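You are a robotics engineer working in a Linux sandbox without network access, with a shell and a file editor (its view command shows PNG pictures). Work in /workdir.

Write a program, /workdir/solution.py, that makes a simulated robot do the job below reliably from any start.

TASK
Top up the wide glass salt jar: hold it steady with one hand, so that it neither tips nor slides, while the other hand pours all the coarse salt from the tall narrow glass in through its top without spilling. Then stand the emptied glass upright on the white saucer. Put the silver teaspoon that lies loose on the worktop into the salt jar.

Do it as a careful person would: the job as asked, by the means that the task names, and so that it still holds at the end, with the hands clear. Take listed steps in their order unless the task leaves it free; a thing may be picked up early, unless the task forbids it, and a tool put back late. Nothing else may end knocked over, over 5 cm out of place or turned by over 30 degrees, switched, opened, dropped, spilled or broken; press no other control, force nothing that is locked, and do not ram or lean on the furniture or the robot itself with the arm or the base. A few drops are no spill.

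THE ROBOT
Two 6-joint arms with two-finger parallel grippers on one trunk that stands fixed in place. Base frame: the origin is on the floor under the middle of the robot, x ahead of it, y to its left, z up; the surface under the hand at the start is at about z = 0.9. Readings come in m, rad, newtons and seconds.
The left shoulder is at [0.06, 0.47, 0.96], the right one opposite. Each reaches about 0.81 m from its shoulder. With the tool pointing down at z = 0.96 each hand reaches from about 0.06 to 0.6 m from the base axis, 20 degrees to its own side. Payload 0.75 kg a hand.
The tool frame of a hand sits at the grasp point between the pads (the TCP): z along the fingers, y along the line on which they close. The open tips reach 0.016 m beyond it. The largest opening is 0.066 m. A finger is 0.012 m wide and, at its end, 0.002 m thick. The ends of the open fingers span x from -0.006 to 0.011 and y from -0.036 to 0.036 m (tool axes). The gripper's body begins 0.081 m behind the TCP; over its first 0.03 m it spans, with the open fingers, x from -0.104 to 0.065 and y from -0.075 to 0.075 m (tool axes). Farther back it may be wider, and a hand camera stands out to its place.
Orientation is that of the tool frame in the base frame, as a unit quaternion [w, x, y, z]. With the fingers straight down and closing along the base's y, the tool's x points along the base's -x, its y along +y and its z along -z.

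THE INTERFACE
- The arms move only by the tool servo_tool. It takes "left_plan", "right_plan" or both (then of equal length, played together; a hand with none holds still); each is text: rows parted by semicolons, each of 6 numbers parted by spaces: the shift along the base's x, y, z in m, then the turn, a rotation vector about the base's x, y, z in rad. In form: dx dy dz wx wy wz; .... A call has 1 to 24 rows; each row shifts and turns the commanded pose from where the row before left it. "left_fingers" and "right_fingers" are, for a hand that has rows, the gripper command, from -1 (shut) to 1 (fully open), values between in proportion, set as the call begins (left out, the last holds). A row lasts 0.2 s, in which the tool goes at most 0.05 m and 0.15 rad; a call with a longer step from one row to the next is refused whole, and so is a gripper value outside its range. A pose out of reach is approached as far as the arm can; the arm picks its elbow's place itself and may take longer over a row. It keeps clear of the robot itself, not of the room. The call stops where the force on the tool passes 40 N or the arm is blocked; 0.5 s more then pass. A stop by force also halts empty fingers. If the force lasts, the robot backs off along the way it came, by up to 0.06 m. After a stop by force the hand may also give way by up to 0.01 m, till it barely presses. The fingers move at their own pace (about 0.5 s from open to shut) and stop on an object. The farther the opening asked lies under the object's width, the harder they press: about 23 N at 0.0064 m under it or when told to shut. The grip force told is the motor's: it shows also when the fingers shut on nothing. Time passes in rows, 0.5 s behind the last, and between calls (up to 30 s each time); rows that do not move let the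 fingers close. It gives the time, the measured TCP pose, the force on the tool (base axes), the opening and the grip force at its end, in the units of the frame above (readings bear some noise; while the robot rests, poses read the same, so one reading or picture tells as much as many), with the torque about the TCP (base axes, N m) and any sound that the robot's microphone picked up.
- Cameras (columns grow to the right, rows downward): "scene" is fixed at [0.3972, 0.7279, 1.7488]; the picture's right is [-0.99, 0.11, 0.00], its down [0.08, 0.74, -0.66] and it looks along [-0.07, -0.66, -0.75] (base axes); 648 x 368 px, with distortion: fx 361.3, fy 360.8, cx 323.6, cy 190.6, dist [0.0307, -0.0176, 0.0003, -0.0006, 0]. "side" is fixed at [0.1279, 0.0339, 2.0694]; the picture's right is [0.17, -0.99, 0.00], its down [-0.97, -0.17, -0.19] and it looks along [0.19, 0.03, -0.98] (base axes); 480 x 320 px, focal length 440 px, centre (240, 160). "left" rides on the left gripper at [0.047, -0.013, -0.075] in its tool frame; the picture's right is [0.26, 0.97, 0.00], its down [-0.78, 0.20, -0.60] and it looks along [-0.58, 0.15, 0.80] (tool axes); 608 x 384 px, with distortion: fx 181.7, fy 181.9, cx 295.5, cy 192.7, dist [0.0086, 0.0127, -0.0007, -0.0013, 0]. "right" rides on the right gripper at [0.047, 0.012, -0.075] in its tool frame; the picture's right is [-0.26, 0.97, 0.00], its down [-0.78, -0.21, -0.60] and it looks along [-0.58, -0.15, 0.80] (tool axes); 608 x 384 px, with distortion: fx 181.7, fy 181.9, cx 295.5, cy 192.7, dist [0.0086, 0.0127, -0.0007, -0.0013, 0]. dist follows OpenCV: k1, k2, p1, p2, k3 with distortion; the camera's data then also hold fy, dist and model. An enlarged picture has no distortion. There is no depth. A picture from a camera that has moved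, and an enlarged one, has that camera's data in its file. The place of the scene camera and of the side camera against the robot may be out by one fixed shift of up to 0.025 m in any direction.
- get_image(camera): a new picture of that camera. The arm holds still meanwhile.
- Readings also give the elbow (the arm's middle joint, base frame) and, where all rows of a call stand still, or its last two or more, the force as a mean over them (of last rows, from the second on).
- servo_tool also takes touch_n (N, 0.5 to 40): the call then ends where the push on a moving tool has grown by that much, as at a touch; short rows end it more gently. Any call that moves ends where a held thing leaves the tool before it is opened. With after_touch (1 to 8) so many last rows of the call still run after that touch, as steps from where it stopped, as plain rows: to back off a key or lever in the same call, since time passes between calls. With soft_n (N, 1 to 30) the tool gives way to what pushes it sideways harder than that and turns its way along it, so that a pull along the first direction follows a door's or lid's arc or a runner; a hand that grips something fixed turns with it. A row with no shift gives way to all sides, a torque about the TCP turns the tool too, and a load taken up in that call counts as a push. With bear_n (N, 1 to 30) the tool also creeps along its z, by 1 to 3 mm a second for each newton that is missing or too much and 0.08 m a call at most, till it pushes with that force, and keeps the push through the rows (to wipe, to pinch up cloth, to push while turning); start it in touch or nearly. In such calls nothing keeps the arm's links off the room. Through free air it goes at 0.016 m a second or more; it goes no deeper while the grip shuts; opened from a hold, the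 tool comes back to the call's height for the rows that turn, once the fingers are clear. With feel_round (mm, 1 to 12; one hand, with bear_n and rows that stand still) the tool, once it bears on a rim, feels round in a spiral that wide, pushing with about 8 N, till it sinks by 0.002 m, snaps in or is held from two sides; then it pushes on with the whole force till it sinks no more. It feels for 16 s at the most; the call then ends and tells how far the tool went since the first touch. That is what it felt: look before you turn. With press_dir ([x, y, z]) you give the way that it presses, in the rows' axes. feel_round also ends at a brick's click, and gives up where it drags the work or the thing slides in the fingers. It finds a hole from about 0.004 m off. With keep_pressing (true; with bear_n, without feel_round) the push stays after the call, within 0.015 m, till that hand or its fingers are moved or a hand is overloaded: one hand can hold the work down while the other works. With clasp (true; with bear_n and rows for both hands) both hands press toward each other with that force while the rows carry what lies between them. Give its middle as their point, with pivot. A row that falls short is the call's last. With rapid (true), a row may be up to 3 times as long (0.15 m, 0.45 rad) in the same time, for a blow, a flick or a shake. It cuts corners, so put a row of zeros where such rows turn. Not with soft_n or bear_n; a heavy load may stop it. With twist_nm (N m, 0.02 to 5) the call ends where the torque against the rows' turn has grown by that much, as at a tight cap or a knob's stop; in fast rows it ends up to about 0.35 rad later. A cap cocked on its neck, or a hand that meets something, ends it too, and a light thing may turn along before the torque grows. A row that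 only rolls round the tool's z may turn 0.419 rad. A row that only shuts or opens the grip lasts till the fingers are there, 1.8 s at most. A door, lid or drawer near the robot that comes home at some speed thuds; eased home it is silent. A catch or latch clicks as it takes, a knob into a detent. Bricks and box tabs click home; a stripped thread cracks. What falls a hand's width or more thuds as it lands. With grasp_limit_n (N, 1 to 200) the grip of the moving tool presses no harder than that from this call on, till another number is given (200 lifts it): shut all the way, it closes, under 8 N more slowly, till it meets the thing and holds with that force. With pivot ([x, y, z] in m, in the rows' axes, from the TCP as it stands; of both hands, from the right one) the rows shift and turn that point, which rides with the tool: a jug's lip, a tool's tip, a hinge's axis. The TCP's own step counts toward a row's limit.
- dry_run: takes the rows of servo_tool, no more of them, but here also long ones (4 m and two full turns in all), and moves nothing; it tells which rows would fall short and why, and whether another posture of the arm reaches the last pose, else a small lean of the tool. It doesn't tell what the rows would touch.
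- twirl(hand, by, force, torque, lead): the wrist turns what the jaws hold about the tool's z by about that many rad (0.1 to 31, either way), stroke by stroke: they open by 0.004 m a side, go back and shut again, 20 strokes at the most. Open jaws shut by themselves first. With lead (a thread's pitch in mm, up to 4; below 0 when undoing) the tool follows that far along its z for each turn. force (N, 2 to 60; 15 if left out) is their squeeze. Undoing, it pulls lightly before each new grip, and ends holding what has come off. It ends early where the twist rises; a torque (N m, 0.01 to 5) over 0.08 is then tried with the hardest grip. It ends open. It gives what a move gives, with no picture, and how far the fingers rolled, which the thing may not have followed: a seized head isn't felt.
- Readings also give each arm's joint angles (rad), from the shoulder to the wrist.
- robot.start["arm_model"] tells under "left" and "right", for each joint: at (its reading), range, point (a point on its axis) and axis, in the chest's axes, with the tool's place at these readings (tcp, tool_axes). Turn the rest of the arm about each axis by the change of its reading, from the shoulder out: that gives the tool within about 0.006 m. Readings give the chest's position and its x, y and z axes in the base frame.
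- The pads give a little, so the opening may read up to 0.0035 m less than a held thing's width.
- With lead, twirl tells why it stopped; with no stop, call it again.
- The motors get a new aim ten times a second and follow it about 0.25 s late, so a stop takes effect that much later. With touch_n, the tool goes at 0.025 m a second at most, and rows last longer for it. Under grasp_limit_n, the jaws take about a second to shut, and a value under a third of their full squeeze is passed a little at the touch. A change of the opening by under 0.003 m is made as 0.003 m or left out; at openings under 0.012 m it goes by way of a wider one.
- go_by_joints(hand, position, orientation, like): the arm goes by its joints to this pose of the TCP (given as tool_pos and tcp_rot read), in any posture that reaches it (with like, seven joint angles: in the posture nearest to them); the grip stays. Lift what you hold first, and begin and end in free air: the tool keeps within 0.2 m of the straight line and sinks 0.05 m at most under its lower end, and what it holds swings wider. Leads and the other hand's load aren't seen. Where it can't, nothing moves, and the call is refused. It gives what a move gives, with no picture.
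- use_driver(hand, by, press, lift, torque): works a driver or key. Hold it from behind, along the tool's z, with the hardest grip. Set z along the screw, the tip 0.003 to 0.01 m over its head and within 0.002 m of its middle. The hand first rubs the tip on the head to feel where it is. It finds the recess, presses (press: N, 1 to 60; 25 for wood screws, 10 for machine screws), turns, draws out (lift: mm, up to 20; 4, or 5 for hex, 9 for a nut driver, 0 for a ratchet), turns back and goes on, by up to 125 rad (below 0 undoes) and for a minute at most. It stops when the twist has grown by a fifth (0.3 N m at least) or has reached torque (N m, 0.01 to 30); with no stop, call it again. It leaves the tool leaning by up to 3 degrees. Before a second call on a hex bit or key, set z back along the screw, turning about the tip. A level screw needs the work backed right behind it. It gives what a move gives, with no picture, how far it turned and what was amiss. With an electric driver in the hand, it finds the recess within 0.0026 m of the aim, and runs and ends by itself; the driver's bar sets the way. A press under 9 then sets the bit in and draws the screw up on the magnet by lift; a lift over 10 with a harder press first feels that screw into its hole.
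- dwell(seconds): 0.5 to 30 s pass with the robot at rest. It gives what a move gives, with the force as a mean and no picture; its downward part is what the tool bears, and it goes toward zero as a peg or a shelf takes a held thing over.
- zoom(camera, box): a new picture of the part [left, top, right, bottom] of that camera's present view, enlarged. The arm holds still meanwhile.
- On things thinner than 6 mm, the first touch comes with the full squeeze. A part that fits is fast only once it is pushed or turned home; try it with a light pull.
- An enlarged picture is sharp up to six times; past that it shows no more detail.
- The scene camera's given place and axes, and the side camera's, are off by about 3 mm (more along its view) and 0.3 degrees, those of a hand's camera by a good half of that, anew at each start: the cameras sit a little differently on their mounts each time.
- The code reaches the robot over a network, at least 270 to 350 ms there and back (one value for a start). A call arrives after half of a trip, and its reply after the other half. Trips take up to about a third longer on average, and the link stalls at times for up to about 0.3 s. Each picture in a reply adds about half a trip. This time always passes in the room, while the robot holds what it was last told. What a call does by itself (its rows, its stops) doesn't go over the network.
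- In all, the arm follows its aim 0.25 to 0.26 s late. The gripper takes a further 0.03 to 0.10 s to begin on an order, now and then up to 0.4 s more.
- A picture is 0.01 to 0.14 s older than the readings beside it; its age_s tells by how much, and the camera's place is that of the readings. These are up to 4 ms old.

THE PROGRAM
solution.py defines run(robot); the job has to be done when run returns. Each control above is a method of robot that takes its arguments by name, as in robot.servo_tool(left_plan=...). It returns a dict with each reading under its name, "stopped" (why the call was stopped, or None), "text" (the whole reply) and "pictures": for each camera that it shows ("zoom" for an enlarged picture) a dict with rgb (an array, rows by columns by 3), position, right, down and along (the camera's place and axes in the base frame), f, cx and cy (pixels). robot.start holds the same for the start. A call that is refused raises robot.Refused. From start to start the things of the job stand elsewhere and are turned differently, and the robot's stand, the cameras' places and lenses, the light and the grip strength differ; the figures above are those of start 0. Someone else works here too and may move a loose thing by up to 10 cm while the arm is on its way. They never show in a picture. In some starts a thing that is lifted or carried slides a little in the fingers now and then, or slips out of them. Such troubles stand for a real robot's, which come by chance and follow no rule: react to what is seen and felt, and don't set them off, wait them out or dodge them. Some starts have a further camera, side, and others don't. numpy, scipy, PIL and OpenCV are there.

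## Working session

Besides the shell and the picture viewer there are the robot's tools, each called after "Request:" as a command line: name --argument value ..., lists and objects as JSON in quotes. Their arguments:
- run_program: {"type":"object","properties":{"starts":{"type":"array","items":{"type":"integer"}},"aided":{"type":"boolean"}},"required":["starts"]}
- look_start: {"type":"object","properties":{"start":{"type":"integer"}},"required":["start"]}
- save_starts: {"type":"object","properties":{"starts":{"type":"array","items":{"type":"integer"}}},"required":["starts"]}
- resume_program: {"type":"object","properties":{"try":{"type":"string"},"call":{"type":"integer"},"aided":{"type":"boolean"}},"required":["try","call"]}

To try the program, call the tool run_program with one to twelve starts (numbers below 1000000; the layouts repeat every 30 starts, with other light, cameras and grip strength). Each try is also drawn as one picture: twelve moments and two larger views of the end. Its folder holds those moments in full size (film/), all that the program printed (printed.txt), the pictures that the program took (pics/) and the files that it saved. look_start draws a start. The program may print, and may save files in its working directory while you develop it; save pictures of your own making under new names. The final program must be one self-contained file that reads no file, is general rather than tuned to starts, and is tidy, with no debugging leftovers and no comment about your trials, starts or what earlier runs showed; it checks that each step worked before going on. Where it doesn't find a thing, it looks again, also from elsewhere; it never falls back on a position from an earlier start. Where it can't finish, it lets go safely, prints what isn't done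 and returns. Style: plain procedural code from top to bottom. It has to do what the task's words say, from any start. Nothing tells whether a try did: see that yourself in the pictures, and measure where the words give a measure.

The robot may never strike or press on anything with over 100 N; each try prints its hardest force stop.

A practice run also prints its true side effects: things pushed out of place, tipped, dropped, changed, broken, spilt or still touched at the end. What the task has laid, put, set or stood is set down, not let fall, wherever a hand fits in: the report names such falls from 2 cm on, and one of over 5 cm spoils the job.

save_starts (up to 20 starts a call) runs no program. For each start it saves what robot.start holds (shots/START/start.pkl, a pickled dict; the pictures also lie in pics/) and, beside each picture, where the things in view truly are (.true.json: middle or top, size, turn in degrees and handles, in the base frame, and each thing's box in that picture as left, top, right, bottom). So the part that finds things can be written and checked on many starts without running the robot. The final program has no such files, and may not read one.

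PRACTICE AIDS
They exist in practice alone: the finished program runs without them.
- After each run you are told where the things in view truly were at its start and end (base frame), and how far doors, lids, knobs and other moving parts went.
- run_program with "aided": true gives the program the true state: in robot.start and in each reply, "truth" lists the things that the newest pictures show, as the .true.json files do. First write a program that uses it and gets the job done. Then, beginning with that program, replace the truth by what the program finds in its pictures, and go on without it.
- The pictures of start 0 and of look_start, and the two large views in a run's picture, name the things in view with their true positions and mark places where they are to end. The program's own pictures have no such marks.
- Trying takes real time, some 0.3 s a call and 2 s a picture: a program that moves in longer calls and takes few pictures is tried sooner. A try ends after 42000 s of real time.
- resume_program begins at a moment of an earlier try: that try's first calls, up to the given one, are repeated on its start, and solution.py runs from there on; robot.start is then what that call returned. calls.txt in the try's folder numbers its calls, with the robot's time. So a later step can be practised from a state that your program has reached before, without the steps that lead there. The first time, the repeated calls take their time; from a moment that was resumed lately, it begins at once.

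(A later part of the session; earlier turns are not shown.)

```bash
cd /workdir; cat parts/10_head.py parts/20_kin.py parts/30_cam.py parts/40_cal.py; cat dev/cm.py dev/off.py dev/marks.py dev/wrap.py build.sh
```

```text
"""Top up the salt jar, stand the emptied glass on the saucer, put the teaspoon into the jar.

Lengths are in metres and angles in radians, in the robot's base frame.  A pose is a pair
(position, axes).  The dict `world` holds all that the program has found out so far.
"""
import itertools

import cv2
import numpy as np
from scipy import ndimage
from scipy.spatial import cKDTree
from scipy.spatial.transform import Rotation

TOP = 0.9                                   # height of the worktop
HANDS = ("left", "right")
UP = np.array([0.0, 0.0, 1.0])
DEG = np.pi / 180


# ---------------------------------------------------------------- arm geometry

def about(axis, angle):
    """Rotation matrices about the coordinate axis 0, 1 or 2."""
    angle = np.asarray(angle, float)
    i, j = (axis + 1) % 3, (axis + 2) % 3
    turn = np.zeros(angle.shape + (3, 3))
    turn[..., axis, axis] = 1
    turn[..., i, i] = turn[..., j, j] = np.cos(angle)
    turn[..., j, i] = np.sin(angle)
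    turn[..., i, j] = -np.sin(angle)
    return turn


def from_rotvec(vector):
    return Rotation.from_rotvec(vector).as_matrix()


def to_rotvec(turn):
    return Rotation.from_matrix(turn).as_rotvec()


def heading_vector(angle):
    return np.stack([np.cos(angle), np.sin(angle), np.zeros_like(angle)], -1)


def combinations(*choices):
    """One row for each way of taking a value from every list."""
    return np.stack(np.meshgrid(*choices), -1).reshape(-1, len(choices))


def tool_axes(heading, pitch, roll=0.0):
    """Axes of a tool that points along `heading`, `pitch` below the level."""
    return about(2, heading) @ about(1, np.pi / 2 + pitch) @ about(2, roll)


def read_arm(start, hand):
    """Link lengths, joint senses and ranges of one arm, from the robot's own model."""
    model = start["arm_model"][hand]
    used = [i for i, (low, high) in enumerate(model["range"]) if high > low]
    point = np.array(model["point"])[used] + start["chest position"]
    tcp = np.array(model["tcp"]) + start["chest position"]
    upper, fore = point[2] - point[1], point[4] - point[2]
    sense = np.ones(6)
    sense[[0, 3, 5]] = np.sign(model["axis"][0][2])
    return {"used": used, "sense": sense, "shoulder": point[1],
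            "upper": np.linalg.norm(upper), "fore": np.linalg.norm(fore),
            "hand": np.linalg.norm(tcp - point[4]),
            "bend": np.arctan2(upper[0], upper[2]) - model["at"][1],
            "range": np.sort(np.array(model["range"])[used] * sense[:, None], axis=1)}


def forward(arm, joints):
    """Elbow, wrist, TCP and tool axes at these joint angles."""
    waist, shoulder, elbow, fore_roll, wrist_bend, roll = np.moveaxis(joints, -1, 0)
    base = about(2, waist)
    elbow_at = arm["shoulder"] + arm["upper"] * (base @ about(1, shoulder + arm["bend"]))[..., 2]
    forearm = base @ about(1, shoulder + elbow)
    wrist_at = elbow_at + arm["fore"] * forearm[..., 2]
    axes = forearm @ about(2, fore_roll) @ about(1, wrist_bend) @ about(2, roll)
    return elbow_at, wrist_at, wrist_at + arm["hand"] * axes[..., 2], axes


def inverse(arm, position, axes):
    """Joint angles (elbow up) for these poses; NaN where one is out of reach."""
    wrist = position - arm["hand"] * axes[..., 2] - arm["shoulder"]
    upper, fore = arm["upper"], arm["fore"]
    span = np.linalg.norm(wrist, axis=-1)
    span = np.where((span < upper + fore) & (span > 0.05), span, np.nan)
    waist = np.arctan2(wrist[..., 1], wrist[..., 0])
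    lean = np.arccos(wrist[..., 2] / span)
    shoulder = lean - np.arccos((upper**2 + span**2 - fore**2) / (2 * upper * span)) - arm["bend"]
    forearm = lean + np.arccos((fore**2 + span**2 - upper**2) / (2 * fore * span))
    rest = np.swapaxes(about(2, waist) @ about(1, forearm), -1, -2) @ axes
    return np.stack([waist, shoulder, forearm - shoulder,
                     np.arctan2(rest[..., 1, 2], rest[..., 0, 2]),
                     np.arccos(np.clip(rest[..., 2, 2], -1, 1)),
                     np.arctan2(rest[..., 2, 1], -rest[..., 2, 0])], -1)


# ---------------------------------------------------------------- cameras

# The calibration is one vector: for each arm its joints' offsets, for each camera the error
# of its mount (shift, turn), and the shift that the fixed cameras have in common.
OFFSETS = {"left": slice(0, 6), "right": slice(6, 12)}
MOUNTS = {"left": slice(12, 18), "right": slice(18, 24), "scene": slice(24, 30), "side": slice(30, 36)}
COMMON_SHIFT = slice(36, 39)
CALIBRATION_SPREAD = np.r_[np.tile([0.01, 0.01, 0.01, 0.035, 0.035, 0.045], 2),
                           np.tile([0.002] * 3 + [0.003] * 3, 2),
                           np.tile([0.004] * 3 + [0.006] * 3, 2), [0.012] * 3]
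GREENNESS = np.array([-0.7, 1, -0.3], np.float32)


def make_shot(world, camera, picture):
    """A picture with its camera's data and the robot's posture at that time."""
    left, _, right = np.linalg.svd(np.array([picture[k] for k in ("right", "down", "along")]).T)
    rgb = np.asarray(picture["rgb"], np.float32)
    return {"camera": camera, "light": np.log(rgb.mean(-1) + 12), "green": np.log(rgb + 30) @ GREENNESS,
            "place": np.array(picture["position"], float), "axes": left @ right,
            "focal": np.array([picture["f"], picture.get("fy", picture["f"])]),
            "centre": np.array([picture["cx"], picture["cy"]]) - 0.5,
            "dist": np.array(picture.get("dist", np.zeros(5)), float),
            "joints": dict(world["joints"]), "opening": dict(world["opening"])}


def camera_pose(world, shot, calibration=None):
    """Where the camera of a shot truly was."""
    calibration = world["calibration"] if calibration is None else calibration
    camera = shot["camera"]
    shift, turn = np.split(calibration[MOUNTS[camera]], 2)
    if camera not in HANDS:
        return shot["place"] + shift + calibration[COMMON_SHIFT], from_rotvec(turn) @ shot["axes"]
    joints = shot["joints"][camera]
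    _, _, tcp, axes = forward(world["arm"][camera], np.array([joints, joints + calibration[OFFSETS[camera]]]))
    return (tcp[1] + axes[1] @ (axes[0].T @ (shot["place"] - tcp[0]) + shift),
            axes[1] @ from_rotvec(turn) @ axes[0].T @ shot["axes"])


def to_pixels(shot, pose, points):
    """Pixels of points; far outside the picture for those behind or beside the camera."""
    local = (points - pose[0]) @ pose[1]
    ahead = np.hypot(local[..., 0], local[..., 1]) < 2.3 * local[..., 2]
    depth = np.where(ahead, local[..., 2], 1.0)
    x, y = local[..., 0] / depth, local[..., 1] / depth
    if shot["dist"].any():
        k1, k2, p1, p2, k3 = shot["dist"]
        r2 = x * x + y * y
        scale = 1 + r2 * (k1 + r2 * (k2 + r2 * k3))
        x, y = (x * scale + 2 * p1 * x * y + p2 * (r2 + 2 * x * x),
                y * scale + 2 * p2 * x * y + p1 * (r2 + 2 * y * y))
    pixels = np.stack([x, y], -1) * shot["focal"] + shot["centre"]
    return np.where(ahead[..., None], pixels, -1e4).astype(np.float32)


def pixel_rays(shot, pixels):
    """Unit rays through pixels, in the camera's axes."""
    flat = cv2.undistortPoints(((pixels - shot["centre"]) / shot["focal"]).reshape(-1, 1, 2), np.eye(3), shot["dist"])
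    rays = np.concatenate([flat.reshape(pixels.shape), np.ones(pixels.shape[:-1] + (1,))], -1)
    return rays / np.linalg.norm(rays, axis=-1, keepdims=True)


def sample(image, pixels):
    """The image's values at these pixels; 0 outside it."""
    flat = pixels.reshape(-1, 2)
    rows = np.pad(flat, ((0, -len(flat) % 1024), (0, 0))).reshape(-1, 1024, 2)
    values = cv2.remap(image, rows, None, cv2.INTER_LINEAR)
    return values.reshape((-1,) + image.shape[2:])[:len(flat)].reshape(pixels.shape[:-1] + image.shape[2:])


def on_level(pose, rays, height=TOP):
    """Where rays, given in the camera's axes, meet a level plane."""
    along = rays @ pose[1].T
    return pose[0] + along * ((height - pose[0][2]) / along[..., 2:])


# ---------------------------------------------------------------- calibration by the worktop's speckle

CELL = 0.00125                              # one cell of a plan view of the worktop
PLAN = np.stack(np.meshgrid(np.arange(0.14, 0.82, CELL), np.arange(-0.62, 0.68, CELL), [TOP],
                            indexing="ij"), -1)[:, :, 0].astype(np.float32)
PATCH = 18                                  # half the side of a matched patch, in cells


def blur_within(image, mask, sigma):
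    weight = mask.astype(np.float32)
    return cv2.GaussianBlur(image * weight, (0, 0), sigma) / (cv2.GaussianBlur(weight, (0, 0), sigma) + 1e-4)


def plan_view(world, shot):
    """The bare worktop's speckle in a shot, seen from above, and how coarsely each cell is seen."""
    pose = camera_pose(world, shot)
    pixels = to_pixels(shot, pose, PLAN)
    rays = PLAN - pose[0].astype(np.float32)
    coarse = (rays @ pose[1][:, 2]) * np.linalg.norm(rays, axis=-1) / (shot["focal"][0] * (pose[0][2] - TOP))
    seen = (sample(open_view(world, shot), pixels) > 0.99) & (coarse < 0.006)
    if not seen.any():
        return np.zeros(seen.shape, np.float32), np.full(seen.shape, np.inf)
    light, tint = sample(shot["light"], pixels), blur_within(sample(shot["green"], pixels), seen, 2.5)
    middle = seen & (np.abs(PLAN[..., 0] - 0.47) < 0.2) & (np.abs(PLAN[..., 1]) < 0.45)
    middle = middle if middle.any() else seen
    level, grey = np.percentile(light[middle], 40), np.percentile(tint[middle], 60)
    smooth = blur_within(light, seen, 1.0)
    speckle = smooth - blur_within(light, seen, 6.0)
    foreign = (smooth > level + 0.85) | (smooth < level - 0.7) | (np.abs(speckle) > 0.55) | (tint < grey - 0.07)
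    bare = seen & (cv2.dilate((seen & foreign).astype(np.uint8), np.ones((7, 7), np.uint8)) == 0)
    speckle = np.clip(smooth - blur_within(light, bare, 6.0), -0.2, 0.3) * bare
    return speckle, np.where(bare, coarse, np.inf)


def worktop_map(world, camera):
    """The plan views of a fixed camera's survey shots, joined."""
    speckle, finest = np.zeros(PLAN.shape[:2], np.float32), np.full(PLAN.shape[:2], np.inf)
    for shot in world["survey"][camera]:
        view, coarse = plan_view(world, shot)
        better = coarse < finest
        speckle[better], finest[better] = view[better], coarse[better]
    pose = camera_pose(world, shot)
    return {"shot": shot, "pose": pose, "speckle": speckle, "bare": np.isfinite(finest)}


def match_patches(view, bare, chart, reach):
    """Worktop points of a plan view, and where the same speckle lies in a map."""
    cover = cv2.blur((bare & chart["bare"]).astype(np.float32), (2 * PATCH + 1,) * 2)
    wide = PATCH + reach
    usable = np.zeros(bare.shape, bool)
    usable[wide:-wide, wide:-wide] = cover[wide:-wide, wide:-wide] > 0.85
    step = max(10, int(np.sqrt(usable.sum() / 120)))
    here, there = [], []
    for i, j in np.argwhere(usable[::step, ::step]) * step:
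        fit = cv2.matchTemplate(chart["speckle"][i - wide:i + wide + 1, j - wide:j + wide + 1],
                                view[i - PATCH:i + PATCH + 1, j - PATCH:j + PATCH + 1], cv2.TM_CCOEFF_NORMED)
        _, best, _, (b, a) = cv2.minMaxLoc(fit)
        if best < 0.5 or min(a, b) == 0 or max(a, b) == 2 * reach:
            continue
        sides = np.array([fit[[a - 1, a + 1], b], fit[a, [b - 1, b + 1]]])
        bend = 2 * best - sides.sum(1)
        if bend.min() > 0.02:
            peak = np.array([a, b]) - reach + (sides[:, 1] - sides[:, 0]) / (2 * bend)
            here.append(PLAN[i, j])
            there.append(PLAN[i, j] + np.r_[CELL * peak, 0])
    here, there = np.array(here).reshape(-1, 3), np.array(there).reshape(-1, 3)
    apart = np.linalg.norm(here[:, None] - here, axis=-1)
    differ = np.linalg.norm((there - here)[:, None] - (there - here), axis=-1)
    agreed = ((apart < 0.1) & (differ < 0.002 + 0.1 * apart)).sum(1) > np.maximum(3, 0.5 * (apart < 0.1).sum(1))
    return here[agreed], there[agreed]


def link_to_maps(world, shot, reach):
    """Tie a shot to the fixed cameras by the speckle that both show; return the number of ties."""
    view, coarse = plan_view(world, shot)
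    pose = camera_pose(world, shot)
    shot["ties"] = []
    for camera, chart in world["maps"].items():
        if camera != shot["camera"]:
            here, there = match_patches(view, np.isfinite(coarse), chart, reach)
            if len(here) >= 6:
                shot["ties"].append(((here - pose[0]) @ pose[1], chart["shot"],
                                     (there - chart["pose"][0]) @ chart["pose"][1]))
    return sum(len(tie[0]) for tie in shot["ties"])


def tie_gaps(world, shot, calibration=None):
    """How far apart the two rays of each of a shot's ties meet the worktop."""
    pose = camera_pose(world, shot, calibration)
    return np.concatenate([np.zeros((0, 2))] + [
        (on_level(pose, rays) - on_level(camera_pose(world, other, calibration), other_rays))[:, :2]
        for rays, other, other_rays in shot["ties"]])


def fit_calibration(world):
    """The calibration under which all ties close best (reweighted Gauss-Newton steps)."""
    count = len(CALIBRATION_SPREAD)
    for tolerance in (0.02, 0.006, 0.002, 0.001):
        now = world["calibration"]
        normal, slope = np.eye(count), now / CALIBRATION_SPREAD
        for shot in world["tied"]:
            gaps = tie_gaps(world, shot)
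            weight = 20 / (len(gaps) + 20) / (1 + (gaps**2).sum(1) / tolerance**2) / 0.001**2
            change = np.array([(tie_gaps(world, shot, now + 0.01 * step) - gaps).ravel() / 0.01
                               for step in np.diag(CALIBRATION_SPREAD)])
            normal += (change * np.repeat(weight, 2)) @ change.T
            slope += (change * np.repeat(weight, 2)) @ gaps.ravel()
        world["calibration"] = now - np.linalg.solve(normal, slope) * CALIBRATION_SPREAD


def calibrate(world, shots, reaches):
    """Add shots to the calibration, matching them anew with ever smaller search ranges."""
    world["tied"] += shots
    for reach in reaches:
        world["maps"] = {camera: worktop_map(world, camera) for camera in world["survey"]}
        for shot in shots:
            link_to_maps(world, shot, reach)
        fit_calibration(world)

from off import *
import off
def survey_world(run):
    L,world,shots=load(run)
    i=[k for k,e in enumerate(L) if e[0]=='mark' and e[1]['text'].startswith('survey')][0]
    world['things']=dict(L[i][3]['things']); world['calibration']=L[i][3]['calibration']
    S=[s for k,s in shots.items() if not isinstance(k,str) and k<i]
    return L,world,shots,S
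def heights(world):
    occ=world['clutter']==0
    return (occ*np.arange(1,occ.shape[2]+1)).max(2)
def paint(world,sc=7):
    h=heights(world); im=cv2.applyColorMap((h*16).clip(0,255).astype(np.uint8),cv2.COLORMAP_JET); im[h==0]=40
    im=cv2.resize(im,None,fx=sc,fy=sc,interpolation=cv2.INTER_NEAREST)
    for n,(p,R) in world['things'].items():
        P=ring(p,TUBES[n][1],0) if n in TUBES else carry_points((p,R),SPOON[:,:3])
        for q in P: cv2.circle(im,tuple(np.rint(((q-SPACE[0,0,0])[1::-1]/VOXEL+0.5)*sc).astype(int)),1,(255,255,255),-1)
    return im
if __name__=='__main__':
    L,world,shots,S=survey_world(sys.argv[1]); map_clutter(world,S); im=paint(world)
    for i in map(int,sys.argv[2:]):
        take_readings(world,L[i][2]); h='left' if 'left_plan' in L[i][1] else 'right'
        c,r=arm_balls(world['arm'][h],true_joints(world,h),0.03)
        print(i,clearance(world,h,true_joints(world,h)[None],0.03,touching=['worktop']))
        for q,rr in zip(c[20:-10],r[20:-10]):
            cv2.circle(im,tuple(np.rint(((q-SPACE[0,0,0])[1::-1]/VOXEL+0.5)*7).astype(int)),int(rr/VOXEL*7),(0,255,255),1); print(np.round(q,3).tolist(),rr)
    cv2.imwrite('/workdir/v/m1.png',cv2.resize(im[::-1,::-1],None,fx=1.6,fy=1.6))
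import pickle, sys, glob, time
sys.path.insert(0,'/workdir')
src=''.join(open(f).read() for f in sorted(glob.glob('/workdir/parts/*.py')))
open('/tmp/parts_all.py','w').write(src)
exec(compile(src,'/tmp/parts_all.py','exec'))
from montage import montage
np.set_printoptions(precision=2,suppress=True,linewidth=200)
NAMES={'salt jar':'jar','beer glass':'glass','saucer':'saucer','long teaspoon':'spoon'}
class R_: pass
def load(run):
    if not run.startswith('/'): run='/workdir/runs/'+run.split('/')[-1]
    L=pickle.load(open(run+'/log.pkl','rb'))
    world=new_world(L[0][2])
    shots={}; T={}
    for i,e in enumerate(L):
        n,k,r=e[:3]
        if 'time' in r: take_readings(world,r)
        T={**T,**{NAMES[t['name']]:t for t in r.get('truth',[]) if t['name'] in NAMES}}
        for c,p in r.get('pictures',{}).items():
            s=make_shot(world,k.get('camera',c),p); s['rgb']=np.asarray(p['rgb']); s['zoomed']=c=='zoom'; s['truth']=T; s['snap']=e[3]; s['index']=i
            shots[i if i else c]=s
    if 'calibration' in L[-1][3]: world['calibration']=L[-1][3]['calibration']
    return L,world,shots
def ring(c,r,z,n=48):
    return np.r_[c[:2],0]+r*heading_vector(np.arange(n)*2*np.pi/n)+z*UP
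def dots(im,shot,pose,P,col,sc):
    for u in to_pixels(shot,pose,np.asarray(P)):
        if u[0]>-100: cv2.circle(im,tuple(np.rint(((u+0.5)*sc-0.5)*16).astype(int)),12,col,-1,cv2.LINE_AA,4)
def canvas(shot,sc=1,gam=0.7):
    im=np.ascontiguousarray((255*(shot['rgb'][...,::-1]/255.)**gam).astype(np.uint8))
    return cv2.resize(im,None,fx=sc,fy=sc,interpolation=cv2.INTER_CUBIC)
def overlay(world,shot,sc=1,gam=0.7):
    im=canvas(shot,sc,gam); pose=camera_pose(world,shot)
    for k,t in shot['truth'].items():
        c=np.array(t['centre'])
        if k=='jar': P=np.vstack([ring(c,0.061,c[2]+0.06),ring(c,0.063,c[2]-0.059)])
        if k=='glass': P=np.vstack([ring(c,0.031,c[2]+0.0625,24),ring(c,0.026,c[2]-0.0625,24)])
        if k=='saucer': P=ring(c,0.062,c[2]+0.007)
        if k=='spoon': P=c+np.linspace(-0.0675,0.0675,10)[:,None]*heading_vector(np.array(t['yaw']*DEG))
        dots(im,shot,pose,P,(0,0,255),sc)
    for h in HANDS:
        _,_,p,R=forward(world['arm'][h],shot['joints'][h]+world['calibration'][OFFSETS[h]]); g=shot['opening'][h]/2+0.001
        dots(im,shot,pose,carry_points((p,R),np.array([[x,s*g,0.016] for x in (-0.004,0.007) for s in (-1,1)])),(0,255,0),sc)
    return im
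import pickle,sys
L=pickle.load(open(sys.argv[1]+'/log.pkl','rb'))
out=[]
for i,e in enumerate(L):
    if e[0]=='mark': out.append('\n[%d] %s:'%(i,e[1]['text']))
    elif e[2].get('pictures') and i: out.append(' %d%s%s'%(i,e[1].get('camera','')[:2],'z' if e[0]=='zoom' else ''))
print(''.join(out))


# ================= dev wrapper
import pickle, time, traceback
LOG = []
WORLD = []
NO_SIDE = False
_new_world = new_world
def new_world(start):
    if NO_SIDE: start = {**start, 'pictures': {k: v for k, v in start['pictures'].items() if k != 'side'}}
    w = _new_world(start); WORLD.append(w); return w
def _snapshot():
    if not WORLD: return {}
    w = WORLD[0]
    return {k: (dict(w[k]) if isinstance(w[k], dict) else w[k]) for k in ('calibration', 'aim', 'things', 'sag', 'load', 'grip', 'holding') if k in w}
def mark(*a):
    LOG.append(('mark', {'text': ' '.join(str(x) for x in a)}, {}, _snapshot()))
class Proxy:
    def __init__(self, robot):
        self.robot = robot; self.start = robot.start; self.Refused = robot.Refused
        LOG.append(('start', {}, robot.start, {}))
    def __getattr__(self, name):
        def call(**k):
            r = getattr(self.robot, name)(**k)
            LOG.append((name, k, r, _snapshot()))
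            if r.get('stopped') or 'out of reach' in r.get('text', ''): print('  [%d] STOP %s %s' % (len(LOG) - 1, r.get('stopped'), r['text'][:100].replace('\n', ' ')))
            return r
        return call
def _traced(name, show=lambda a, r: r, loud=lambda r: False):
    f = globals()[name]
    def g(*a, **k):
        r = f(*a, **k)
        if name != 'follow' or not r: mark(name, *[x for x in a if isinstance(x, str)], '->', show(a, r))
        if loud(r): print('  [%d] %s' % (len(LOG) - 1, LOG[-1][1]['text']))
        return r
    globals()[name] = g
for _n in ('take_glass', 'hold_jar', 'come_to', 'carry_glass', 'lower_glass', 'take_spoon', 'sink_to_touch', 'travel', 'close_look', 'tip_glass', 'grip_thing', 'survey', 'pour_salt', 'stand_glass', 'put_spoon', 'still_there', 'follow'):
    _traced(_n, loud=lambda r: not r)
for _n in ('set_fingers', 'shows_salt', 'recover', 'set_spoon_down', 'set_glass_down', 'right_glass'):
    _traced(_n)
_traced('search', lambda a, r: '%s %s %.2f' % (np.round(r[0][0], 4), np.round(r[0][1][:, 2], 2), r[1]))
_traced('best_of', lambda a, r: '%s %.2f' % (np.round(r[0] * 1000).astype(int), r[1]))
_traced('plan_grasp', lambda a, r: r and '%.1f h%.0f pitch %.0f' % (r['cost'], heading_of(r['axes']) / DEG, np.arcsin(-r['grip'][1][2, 2]) / DEG), lambda r: r is None)
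_traced('plan_hold', lambda a, r: r and '%.1f' % r['cost'], lambda r: r is None)
_traced('plan_pour', lambda a, r: r and str(np.round(r[0] / [DEG, 1, DEG, 0.001])), lambda r: r is None)
_traced('plan_spoon', lambda a, r: r is not None, lambda r: r is None)
_run = run
def run(robot):
    try:
        _run(Proxy(robot))
    except Exception:
        traceback.print_exc()
    mark('end')
    pickle.dump(LOG, open('log.pkl', 'wb'))
_traced('plan_righting', lambda a, r: r and '%.1f' % r['cost'], lambda r: True)
#!/bin/bash
cd /workdir
if [ "$1" = final ]; then cat parts/*.py > solution.py; else cat parts/*.py dev/wrap.py > solution.py; fi
python3 -c "import solution" && wc -l solution.py; rm -rf __pycache__
```

```bash
cd /workdir; cat parts/55_move.py parts/60_plan.py
```

```text
# ---------------------------------------------------------------- moving

# How far each joint trails its aim, and how far the arm's weight pulls it off: at no reach, and more for each metre.
FRICTION = np.array([[0.003, 0.002, 0.003, 0.003, 0.005, 0.003], [0, 0.038, 0.016, 0, 0, 0]])
SAG = np.array([[0, 0.018, -0.005, 0, 0, 0], [0, -0.09, 0, 0, 0, 0]])
TOUCH = 12                                  # newtons of push that friction does not explain


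def take_readings(world, reply):
    for hand in HANDS:
        arm = world["arm"][hand]
        world["joints"][hand] = np.array(reply[hand + "_joint angles"])[arm["used"]] * arm["sense"]
        world["opening"][hand] = reply[hand + "_opening"]
        world["push"][hand] = reply[hand + "_contact_force"][2]


def true_joints(world, hand):
    return world["joints"][hand] + world["calibration"][OFFSETS[hand]]


def tool_pose(world, hand):
    return forward(world["arm"][hand], true_joints(world, hand))[2:]


def steps_between(arm, joints):
    """Shift and turn of the tool from each posture to the next."""
    _, _, tcp, axes = forward(arm, joints)
    return np.hstack([np.diff(tcp, axis=0), to_rotvec(axes[1:] @ np.swapaxes(axes[:-1], -1, -2))])


def rows_needed(steps):
    return np.maximum(np.linalg.norm(steps[:, :3], axis=1) / 0.045, np.linalg.norm(steps[:, 3:], axis=1) / 0.14)


def play_rows(robot, world, hand, rows, **options):
    """Send rows to the servo, in as many calls as it takes; False if one was cut short."""
    for part in np.array_split(rows, -(-len(rows) // 24)):
        plan = "; ".join(" ".join(f"{value:.6f}" for value in row) for row in part)
        reply = robot.servo_tool(**{hand + "_plan": plan}, **options)
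        take_readings(world, reply)
        world["stop"] = reply["stopped"] or ""
        if world["stop"] or "out of reach" in reply["text"]:
            world["aim"][hand] = world["joints"][hand]
            return False
    return True


def aim_along(robot, world, hand, aims):
    """Take the joints' aim through these values; False if the arm was stopped."""
    steps = steps_between(world["arm"][hand], np.vstack([world["aim"][hand], aims]))
    parts = np.maximum(np.ceil(rows_needed(steps)), 1).astype(int)
    world["aim"][hand] = aims[-1]
    return play_rows(robot, world, hand, np.repeat(steps / parts[:, None], parts, axis=0))


def softness(world, hand, joints):
    """Friction and sag of the joints in these postures, with what has been learnt about the sag."""
    arm = world["arm"][hand]
    reach = np.linalg.norm((forward(arm, joints)[1] - arm["shoulder"])[..., :2], axis=-1, keepdims=True)
    return FRICTION[0] + reach * FRICTION[1], SAG[0] + reach * SAG[1] + world["sag"][hand]


def lead_through(robot, world, hand, path, pace, boldness):
    """Move through postures, as they are read, leading each joint by a share of its friction."""
    length = rows_needed(steps_between(world["arm"][hand], path))
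    along = np.r_[0, np.cumsum(np.maximum(length, np.abs(np.diff(path, axis=0)).max(1) / 0.2) + 1e-6)]
    count = int(np.ceil(along[-1] / pace)) + 2
    speeds = np.minimum(np.minimum(np.arange(count), np.arange(count)[::-1]) + 1, 3)
    marks = np.r_[0, np.cumsum(speeds)] * along[-1] / speeds.sum()
    path = np.array([np.interp(marks, along, joint) for joint in path.T]).T
    friction, sag = softness(world, hand, path)
    aims, lead = [], (world["aim"][hand] - path[0] - sag[0]) / friction[0]
    for i in range(1, len(path)):
        lead = np.clip(lead + 6 * (path[i] - path[i - 1]) / friction[i],
                       np.minimum(lead, -boldness), np.maximum(lead, boldness))
        aims.append(path[i] + sag[i] + lead * friction[i])
    if not aim_along(robot, world, hand, aims + aims[-1:]):
        return False
    moved = np.abs(path[-1] - path[0])
    missed = aims[-1] - world["joints"][hand] - sag[-1] - np.sign(lead) * friction[-1]
    missed *= (np.abs(lead) > 0.99) & (moved > 0.01)
    credible = 0.006 + 0.1 * moved.max()
    world["sag"][hand] = np.clip(world["sag"][hand] + np.clip(missed, -credible, credible), -0.06, 0.06)
    return True


def unbroken(path):
    """Whether all postures of a path are in reach, with no flip of the wrist between them."""
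    return np.abs(np.diff(path, axis=-2)).max((-1, -2)) < 1.1


def follow(robot, world, hand, path, pace=0.7, boldness=1.0):
    """Move through a list of true postures; False if that can't be done or the arm was stopped.

    A stretched arm that is stopped by force goes on more slowly, since friction alone can cause that.
    """
    path = np.vstack([true_joints(world, hand), path]) - world["calibration"][OFFSETS[hand]]
    for slowing in (1, 0.6, 0.4, 0.4):
        if unbroken(path) and lead_through(robot, world, hand, path, slowing * pace, boldness):
            return True
        now = world["joints"][hand]
        if not unbroken(path) or "force" not in world["stop"] or now[2] - world["arm"][hand]["bend"] > STRETCHED:
            break
        detours = np.linalg.norm(path[:-1] - now, axis=1) + np.linalg.norm(path[1:] - now, axis=1)
        path = np.vstack([now, path[1 + (detours - np.linalg.norm(np.diff(path, axis=0), axis=1)).argmin():]])
    return False


def settle(robot, world, hand, pose, within):
    """Take out what is left between the tool and a pose close by."""
    for boldness in (0.4, 0.6, 0.8):
        if np.linalg.norm(tool_pose(world, hand)[0] - pose[0]) < within:
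            break
        if not follow(robot, world, hand, inverse(world["arm"][hand], *pose), boldness=boldness):
            return False
    return True


def relax(robot, world, hand):
    """Take the lead off the joints, so that the arm rests where it is and does not creep."""
    joints = world["joints"][hand]
    return aim_along(robot, world, hand, [joints + softness(world, hand, joints)[1]])


def go_straight(robot, world, hand, pose, pace=0.35, within=np.inf):
    """Move the tool in a straight line; False if that is out of reach or the arm was stopped."""
    position, axes = tool_pose(world, hand)
    share = np.linspace(0, 1, 13)[1:, None]
    path = inverse(world["arm"][hand], position + share * (pose[0] - position),
                   from_rotvec(share * to_rotvec(pose[1] @ axes.T)) @ axes)
    return follow(robot, world, hand, path, pace) and settle(robot, world, hand, pose, within)


def raised(pose, height):
    return pose[0] + height * UP, pose[1]


def shift_aim(robot, world, hand, height):
    arm = world["arm"][hand]
    aim = inverse(arm, *raised(forward(arm, world["aim"][hand])[2:], height))
    return unbroken([world["aim"][hand], aim]) and aim_along(robot, world, hand, [aim])


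def sink_to_touch(robot, world, hand, pose, gap, step=0.002):
    """Sink toward a pose, the last `gap` in small steps, till the hand touches down; False if it doesn't.

    It has touched when it stalls with more push than the joints' friction takes up; it then eases off.
    """
    if not go_straight(robot, world, hand, raised(pose, gap), 0.15):
        return False
    heights = [tool_pose(world, hand)[0][2]]
    while len(heights) < 30 and heights[-1] > pose[0][2] - 0.02 and shift_aim(robot, world, hand, -step):
        heights.append(tool_pose(world, hand)[0][2])
        if len(heights) > 2 and heights[-3] - heights[-1] < 0.6 * step and world["push"][hand] > TOUCH:
            return shift_aim(robot, world, hand, 1.7 * step)
    return False


def set_fingers(robot, world, hand, opening, force=200):
    options = {hand + "_fingers": float(np.clip(2 * opening / OPEN - 1, -1, 1)), "grasp_limit_n": force}
    play_rows(robot, world, hand, np.zeros((1, 6)), **options)
    return world["opening"][hand]


def risk(world, hand, joints):
    """Cost of postures that carry a thing out over the worktop's edge, or tilt the glass while it has salt in it."""
    _, _, tcp, axes = forward(world["arm"][hand], joints)
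    cost = over_edge(tcp) * (len(world["load"][hand]) > 0)
    if world["holding"][hand] == "glass" and not world["poured"]:
        cost += np.exp((0.45 - axes[..., 2, :] @ world["grip"][hand][1][:, 2]) / 0.06)
    return np.minimum(np.nan_to_num(cost), 100)


def find_route(world, hand, start, goal, postures, spread):
    """A smooth and clear path between two settings, which `postures` turns into joint angles; or None."""
    share = np.linspace(0, 1, 26)[:, None]
    blend = np.hstack([(1 - share)**3, 3 * share * (1 - share)**2, 3 * share**2 * (1 - share), share**3])
    best = np.array([start, (2 * start + goal) / 3, (start + 2 * goal) / 3, goal])
    random, free = np.random.default_rng(0), np.linspace(0, 1, 60)[:, None, None] * np.array([0, 1, 1, 0])[:, None]
    for scales in ((1, 1), (2, 2, 2, 1), (3, 3, 3, 3, 2, 1)):
        for scale in scales + (0.6, 0.3, 0.15):
            curves = best + scale * spread * free * random.normal(size=(60, 4, len(start)))
            paths = postures(blend @ curves)
            cost = effort(world, hand, paths, world["opening"][hand], 0.02, load=world["load"][hand])
            cost += risk(world, hand, paths)
            steps = np.nan_to_num(np.linalg.norm(np.diff(paths, axis=1) * [1, 1, 1, 0.4, 0.4, 0.3], axis=-1), nan=1)
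            total = (steps * (1 + cost[:, 1:] + cost[:, :-1])).sum(1) + 1e3 * (steps > 0.3).sum(1)
            best, path, worst = curves[total.argmin()], paths[total.argmin()], cost[total.argmin()]
        if total.min() < 1e3 and worst.max() < max(6, 1.2 * worst[[0, -1]].max()):
            return path


def route_to(world, hand, pose):
    """Any clear path of a hand to a pose; or None."""
    joints = inverse(world["arm"][hand], *pose)
    if np.isfinite(joints).all():
        return find_route(world, hand, true_joints(world, hand), joints, lambda settings: settings,
                          np.array([0.3, 0.5, 0.5, 0.3, 0.5, 0.2]))


def travel(robot, world, hand, pose):
    """Take a hand to a pose by any clear way; False if there is none or the arm was stopped."""
    path = route_to(world, hand, pose)
    return path is not None and follow(robot, world, hand, path)


# ---------------------------------------------------------------- planning the pour

SIDE_GRASPS = ((6 * DEG, 0.077), (12 * DEG, 0.067), (18 * DEG, 0.057), (24 * DEG, 0.051))  # tool's pitch and height
GRASP_AHEAD = 0.004                         # the glass's axis lies this far beyond the TCP
STAND_OFF = 0.08                            # a hand pauses this far before what it takes
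RIM_OPENING = 0.034
CAMERA = np.array([0.047, 0, -0.075])       # a hand's camera, in its tool's frame
PINCH_RADIUS = 0.0565                       # fingers that shut here leave the jar in its place
HEADINGS = np.arange(-90, 150, 7.5) * DEG
NOBODY = (np.full((1, 3), 9.0), np.zeros(1))

# The pour: tilt of the glass, its lip's distance before the jar's axis and height over the jar's rim.
POUR = np.array([[1, 0.095, 0.032], [20, 0.078, 0.047], [40, 0.05, 0.056], [55, 0.033, 0.053], [70, 0.027, 0.042],
                 [85, 0.025, 0.03], [100, 0.024, 0.02], [115, 0.022, 0.016], [130, 0.02, 0.018],
                 [141, 0.02, 0.02], [151, 0.02, 0.022]]) * [DEG, 1, 1]


def side_grip(pitch, height, roll=0.0):
    """Pose of the glass's foot in the frame of a tool that has taken it from the side."""
    axes = tool_axes(0.0, pitch, roll)
    return -height * axes[2] + [0, 0, GRASP_AHEAD], axes.T


def glass_balls(grip):
    rings = [np.c_[(radius - size) * heading_vector(np.arange(count) * 2 * np.pi / count) + height * UP, [size] * count]
             for radius, height, size, count in ((GLASS_FOOT, 0.006, 0.008, 6), (0.028, 0.035, 0.028, 1),
                                                 (0.029, 0.07, 0.029, 1), (0.03, 0.096, 0.03, 1),
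                                                 (GLASS_RADIUS, 0.119, 0.008, 8))]
    balls = np.vstack(rings)
    return np.c_[carry_points(grip, balls[:, :3]), balls[:, 3]]


def tool_for(grip, place, axes):
    """The tool pose that brings a gripped thing to this pose."""
    tool = axes @ grip[1].T
    return place - tool @ grip[0], tool


def backed_off(pose, distance):
    return pose[0] - distance * pose[1][..., 2], pose[1]


def pour_poses(jar, heading, side, dip, short):
    """Poses of the glass as it rolls to one side about an axis that dips below `heading`.

    The lip keeps `short` of the jar's middle, on the hand's side, which saves reach.
    """
    tilt, back, rise = POUR.T[:, :, None]
    roll = side * np.arccos((np.cos(tilt[:, 0]) - np.sin(dip)**2) / np.cos(dip)**2)
    axes = about(2, heading) @ about(1, dip) @ about(0, roll) @ about(1, -dip)
    mouth = axes[..., 2]
    toward = mouth * [1, 1, 0] / np.sin(tilt)
    lip = jar - back * toward + short[..., None] * (0.4 * toward - heading_vector(heading)) + (JAR_HEIGHT + rise) * UP
    return lip - GLASS_RADIUS * (np.cos(tilt) * toward - np.sin(tilt) * UP) - GLASS_HEIGHT * mouth, axes


def posture_distance(one, other):
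    return np.nan_to_num((((one - other) * [1, 1, 1, 0.6, 0.5, 0.3])**2).sum(-1), nan=1e4)


def misgiving(world, hand, joints):
    """Cost of postures like those in which a hand has already failed to take hold of something."""
    return sum(2.5 * np.exp(-posture_distance(joints, missed) / 0.06) for missed in world["missed"][hand])


def cheapest(options, limit):
    fair = [option for option in options if option["cost"] < limit]
    return min(fair, key=lambda option: option["cost"], default=None)


def without(world, name):
    return {**world, "things": {key: thing for key, thing in world["things"].items() if key != name}}


def side_approaches(world, grip, foot):
    """Cost and posture, for each of HEADINGS, of the open right hand round a glass that stands at `foot`."""
    pose = tool_for(grip, foot, about(2, HEADINGS))
    line = [backed_off(pose, distance)[0] for distance in np.linspace(0, STAND_OFF, 4)]
    joints = inverse(world["arm"]["right"], np.array(line), pose[1])
    cost = effort(without(world, "glass"), "right", joints, OPEN, other=NOBODY).max(0)
    return cost + 3 * posture_distance(joints[0], joints[-1]) + misgiving(world, "right", joints[0]), joints[0]


def pour_options(world, grip, other=NOBODY):
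    """Ways to pour with this grip, with their cost, the later way to the saucer included."""
    ways = combinations(HEADINGS, [-1, 1], np.array([-8, 0, 7, 13]) * DEG, [0, 0.014, 0.026])
    poses = pour_poses(world["things"]["jar"][0], *ways.T[:, :, None])
    joints = inverse(world["arm"]["right"], *tool_for(grip, *poses))
    cost = effort(without(world, "glass"), "right", joints, 2 * GLASS_FOOT, load=glass_balls(grip), other=other).max(1)
    cost += posture_distance(joints[:, 1:], joints[:, :-1]).sum(1) + (ways[:, 3] / 0.015)**2 + 1e4 * ~unbroken(joints)
    cost += 1.5 * over_edge(poses[0]).max(1)
    standing, at_saucer = side_approaches(world, grip, world["things"]["saucer"][0] + SAUCER_WELL * UP)
    cost += (standing + 0.2 * posture_distance(joints[:, :1], at_saucer)).min(1)
    return ways, joints, cost


def off_rim(pose, share=1):
    """The pose from which the hand comes down on the jar's rim, or a share of the way to it."""
    return pose[0] + share * 0.027 * (UP - pose[1][..., 2]), pose[1]


def rim_holds(world):
    """Left-hand poses that pinch the jar's rim, with the way in as postures, and their cost.

    Those cost more from which the hand's camera would see the rim edge on.
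    """
    azimuth, sense, pitch, roll = combinations(np.arange(24) * 15 * DEG, [-1, 1],
                                               np.array([35, 45, 60, 75, 90]) * DEG, [0, np.pi]).T
    heading = azimuth + sense * np.pi / 2
    position = (world["things"]["jar"][0] + (JAR_HEIGHT - 0.004) * UP + PINCH_RADIUS * heading_vector(azimuth)
                + 0.008 * np.cos(pitch)[:, None] * heading_vector(heading))
    axes = tool_axes(heading, pitch, roll)
    joints = inverse(world["arm"]["left"], *off_rim((position, axes), np.array([0, 0.5, 1])[:, None, None]))
    cost = effort(world, "left", joints, 0.03, touching=["jar"], other=NOBODY).max(0) + np.cos(pitch)**2
    cost += np.clip(120 * (0.055 - (axes @ CAMERA)[:, 2]), 0, None) + misgiving(world, "left", joints[0])
    good = cost < 20
    return position[good], axes[good], joints[:, good], cost[good]


def choose_pour(world, options):
    """Of several ways to pour, the best one that leaves room for a hand on the rim."""
    position, axes, joints, hold_cost = rim_holds(world)
    centres, radii = arm_balls(world["arm"]["left"], joints[0], 0.01)
    best = None
    for option in sorted(options, key=lambda option: option["cost"])[:60]:
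        if option["cost"] > 30 or not len(position):
            break
        swept = arm_balls(world["arm"]["right"], option["postures"], OPEN, glass_balls(option["grip"]))
        gap = (ball_gaps(centres, *swept) - radii).min(-1)
        cost = option["cost"] + hold_cost + np.exp((0.02 - gap) / 0.008)
        if cost.min() < (best["cost"] if best else 30):
            best = {**option, "cost": cost.min(), "hold": (position[cost.argmin()], axes[cost.argmin()])}
    return best


def plan_hold(world):
    """The best pour with the glass as it is gripped, together with a hold of the jar; or None."""
    grip, now = world["grip"]["right"], true_joints(world, "right")
    return choose_pour(world, [{"cost": cost + 0.3 * posture_distance(joints[0], now), "grip": grip, "postures": joints}
                               for _, joints, cost in zip(*pour_options(world, grip))])


def plan_grasp(world):
    """The best grasp of the glass that also allows a pour and a hold of the jar; or None."""
    options = []
    for pitch, height in SIDE_GRASPS:
        grip = side_grip(pitch, height)
        taking, at_glass = side_approaches(world, grip, world["things"]["glass"][0])
        for _, joints, cost in zip(*pour_options(world, grip)):
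            total = cost + taking + 0.3 * posture_distance(joints[0], at_glass) - 5 * (pitch - 24 * DEG)
            options.append({"cost": total.min(), "grip": grip, "postures": joints,
                            "axes": about(2, HEADINGS[total.argmin()])})
    return choose_pour(world, options)


def plan_regrasp(world):
    """The best grasp of the emptied glass with which it can be stood on the saucer; or None."""
    options = []
    for pitch, height in SIDE_GRASPS:
        grip = side_grip(pitch, height)
        taking, _ = side_approaches(world, grip, world["things"]["glass"][0])
        placing, _ = side_approaches(world, grip, world["things"]["saucer"][0] + SAUCER_WELL * UP)
        options.append({"cost": taking.min() + placing.min(), "grip": grip, "axes": about(2, HEADINGS[taking.argmin()])})
    return cheapest(options, 30)


def plan_pour(world, stage=None):
    """The best way to pour and its postures; or None.  With `stage`, one that goes on from the present posture."""
    ways, joints, cost = pour_options(world, world["grip"]["right"], None)
    apart = posture_distance(joints[:, stage or 0], true_joints(world, "right"))
    cost += 0.3 * apart if stage is None else np.where(apart < 0.1, 30 * apart, 1e4)
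    if cost.min() < 40:
        return ways[cost.argmin()], joints[cost.argmin()]


def plan_glass_rest(world, grip, near):
    """An open spot near a place, on which the gripped glass can be stood and taken anew: its cost and place."""
    spots = combinations(np.arange(0.34, 0.59, 0.04), np.arange(-0.38, 0.07, 0.04), [TOP])
    spots = np.vstack([[np.clip(near[0], 0.34, 0.62), near[1], TOP], spots])
    for name, room in (("jar", 0.13), ("saucer", 0.11), ("spoon", 0.11)):
        if name in world["things"]:
            spots = spots[np.linalg.norm(spots - world["things"][name][0], axis=1) > room]
    cost = sum(side_approaches(world, each, spots[:, None])[0].min(1) for each in (grip, side_grip(*SIDE_GRASPS[-1])))
    cost += 30 * np.linalg.norm((spots - near)[:, :2], axis=1)
    return cost.min(), spots[cost.argmin()]


def mouth_raised(pose):
    """The pose to which the fallen glass is lifted first, so that the salt runs back to its foot."""
    return pose[0] + 0.03 * UP, from_rotvec(35 * DEG * np.cross(pose[1][..., 2], UP)) @ pose[1]


def plan_righting(world):
    """The best grasp of the fallen glass with which it can be lifted and stood up; or None."""
    foot, axes = world["things"]["glass"]
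    spun = axes @ about(2, np.arctan2(-axes[2, 1], -axes[2, 0]) + np.arange(-4, 5) * 8 * DEG)
    options = []
    for pitch, roll, height in combinations(np.arange(0, 57, 8) * DEG, [0, np.pi], [0.06, 0.075]):
        grip = side_grip(pitch, height, roll)
        pose, lifted = tool_for(grip, foot, spun), tool_for(grip, *mouth_raised((foot, spun)))
        joints = np.array([inverse(world["arm"]["right"], *each)
                           for each in (backed_off(pose, STAND_OFF), backed_off(pose, 0.04), pose, lifted)])
        cost = effort(without(world, "glass"), "right", joints, OPEN, other=NOBODY).max(0)
        cost += 3 * posture_distance(joints[1:], joints[:-1]).sum(0) + 5 * spun[:, 2, 1]**2 + 5 * (pitch - 0.5)**2
        cost += misgiving(world, "right", joints[2])
        if cost.min() < 40:
            options.append({"cost": cost.min() + 100 * (height - 0.06) + plan_glass_rest(world, grip, foot)[0],
                            "grip": grip, "axes": spun[cost.argmin()]})
    return cheapest(options, 45)
```

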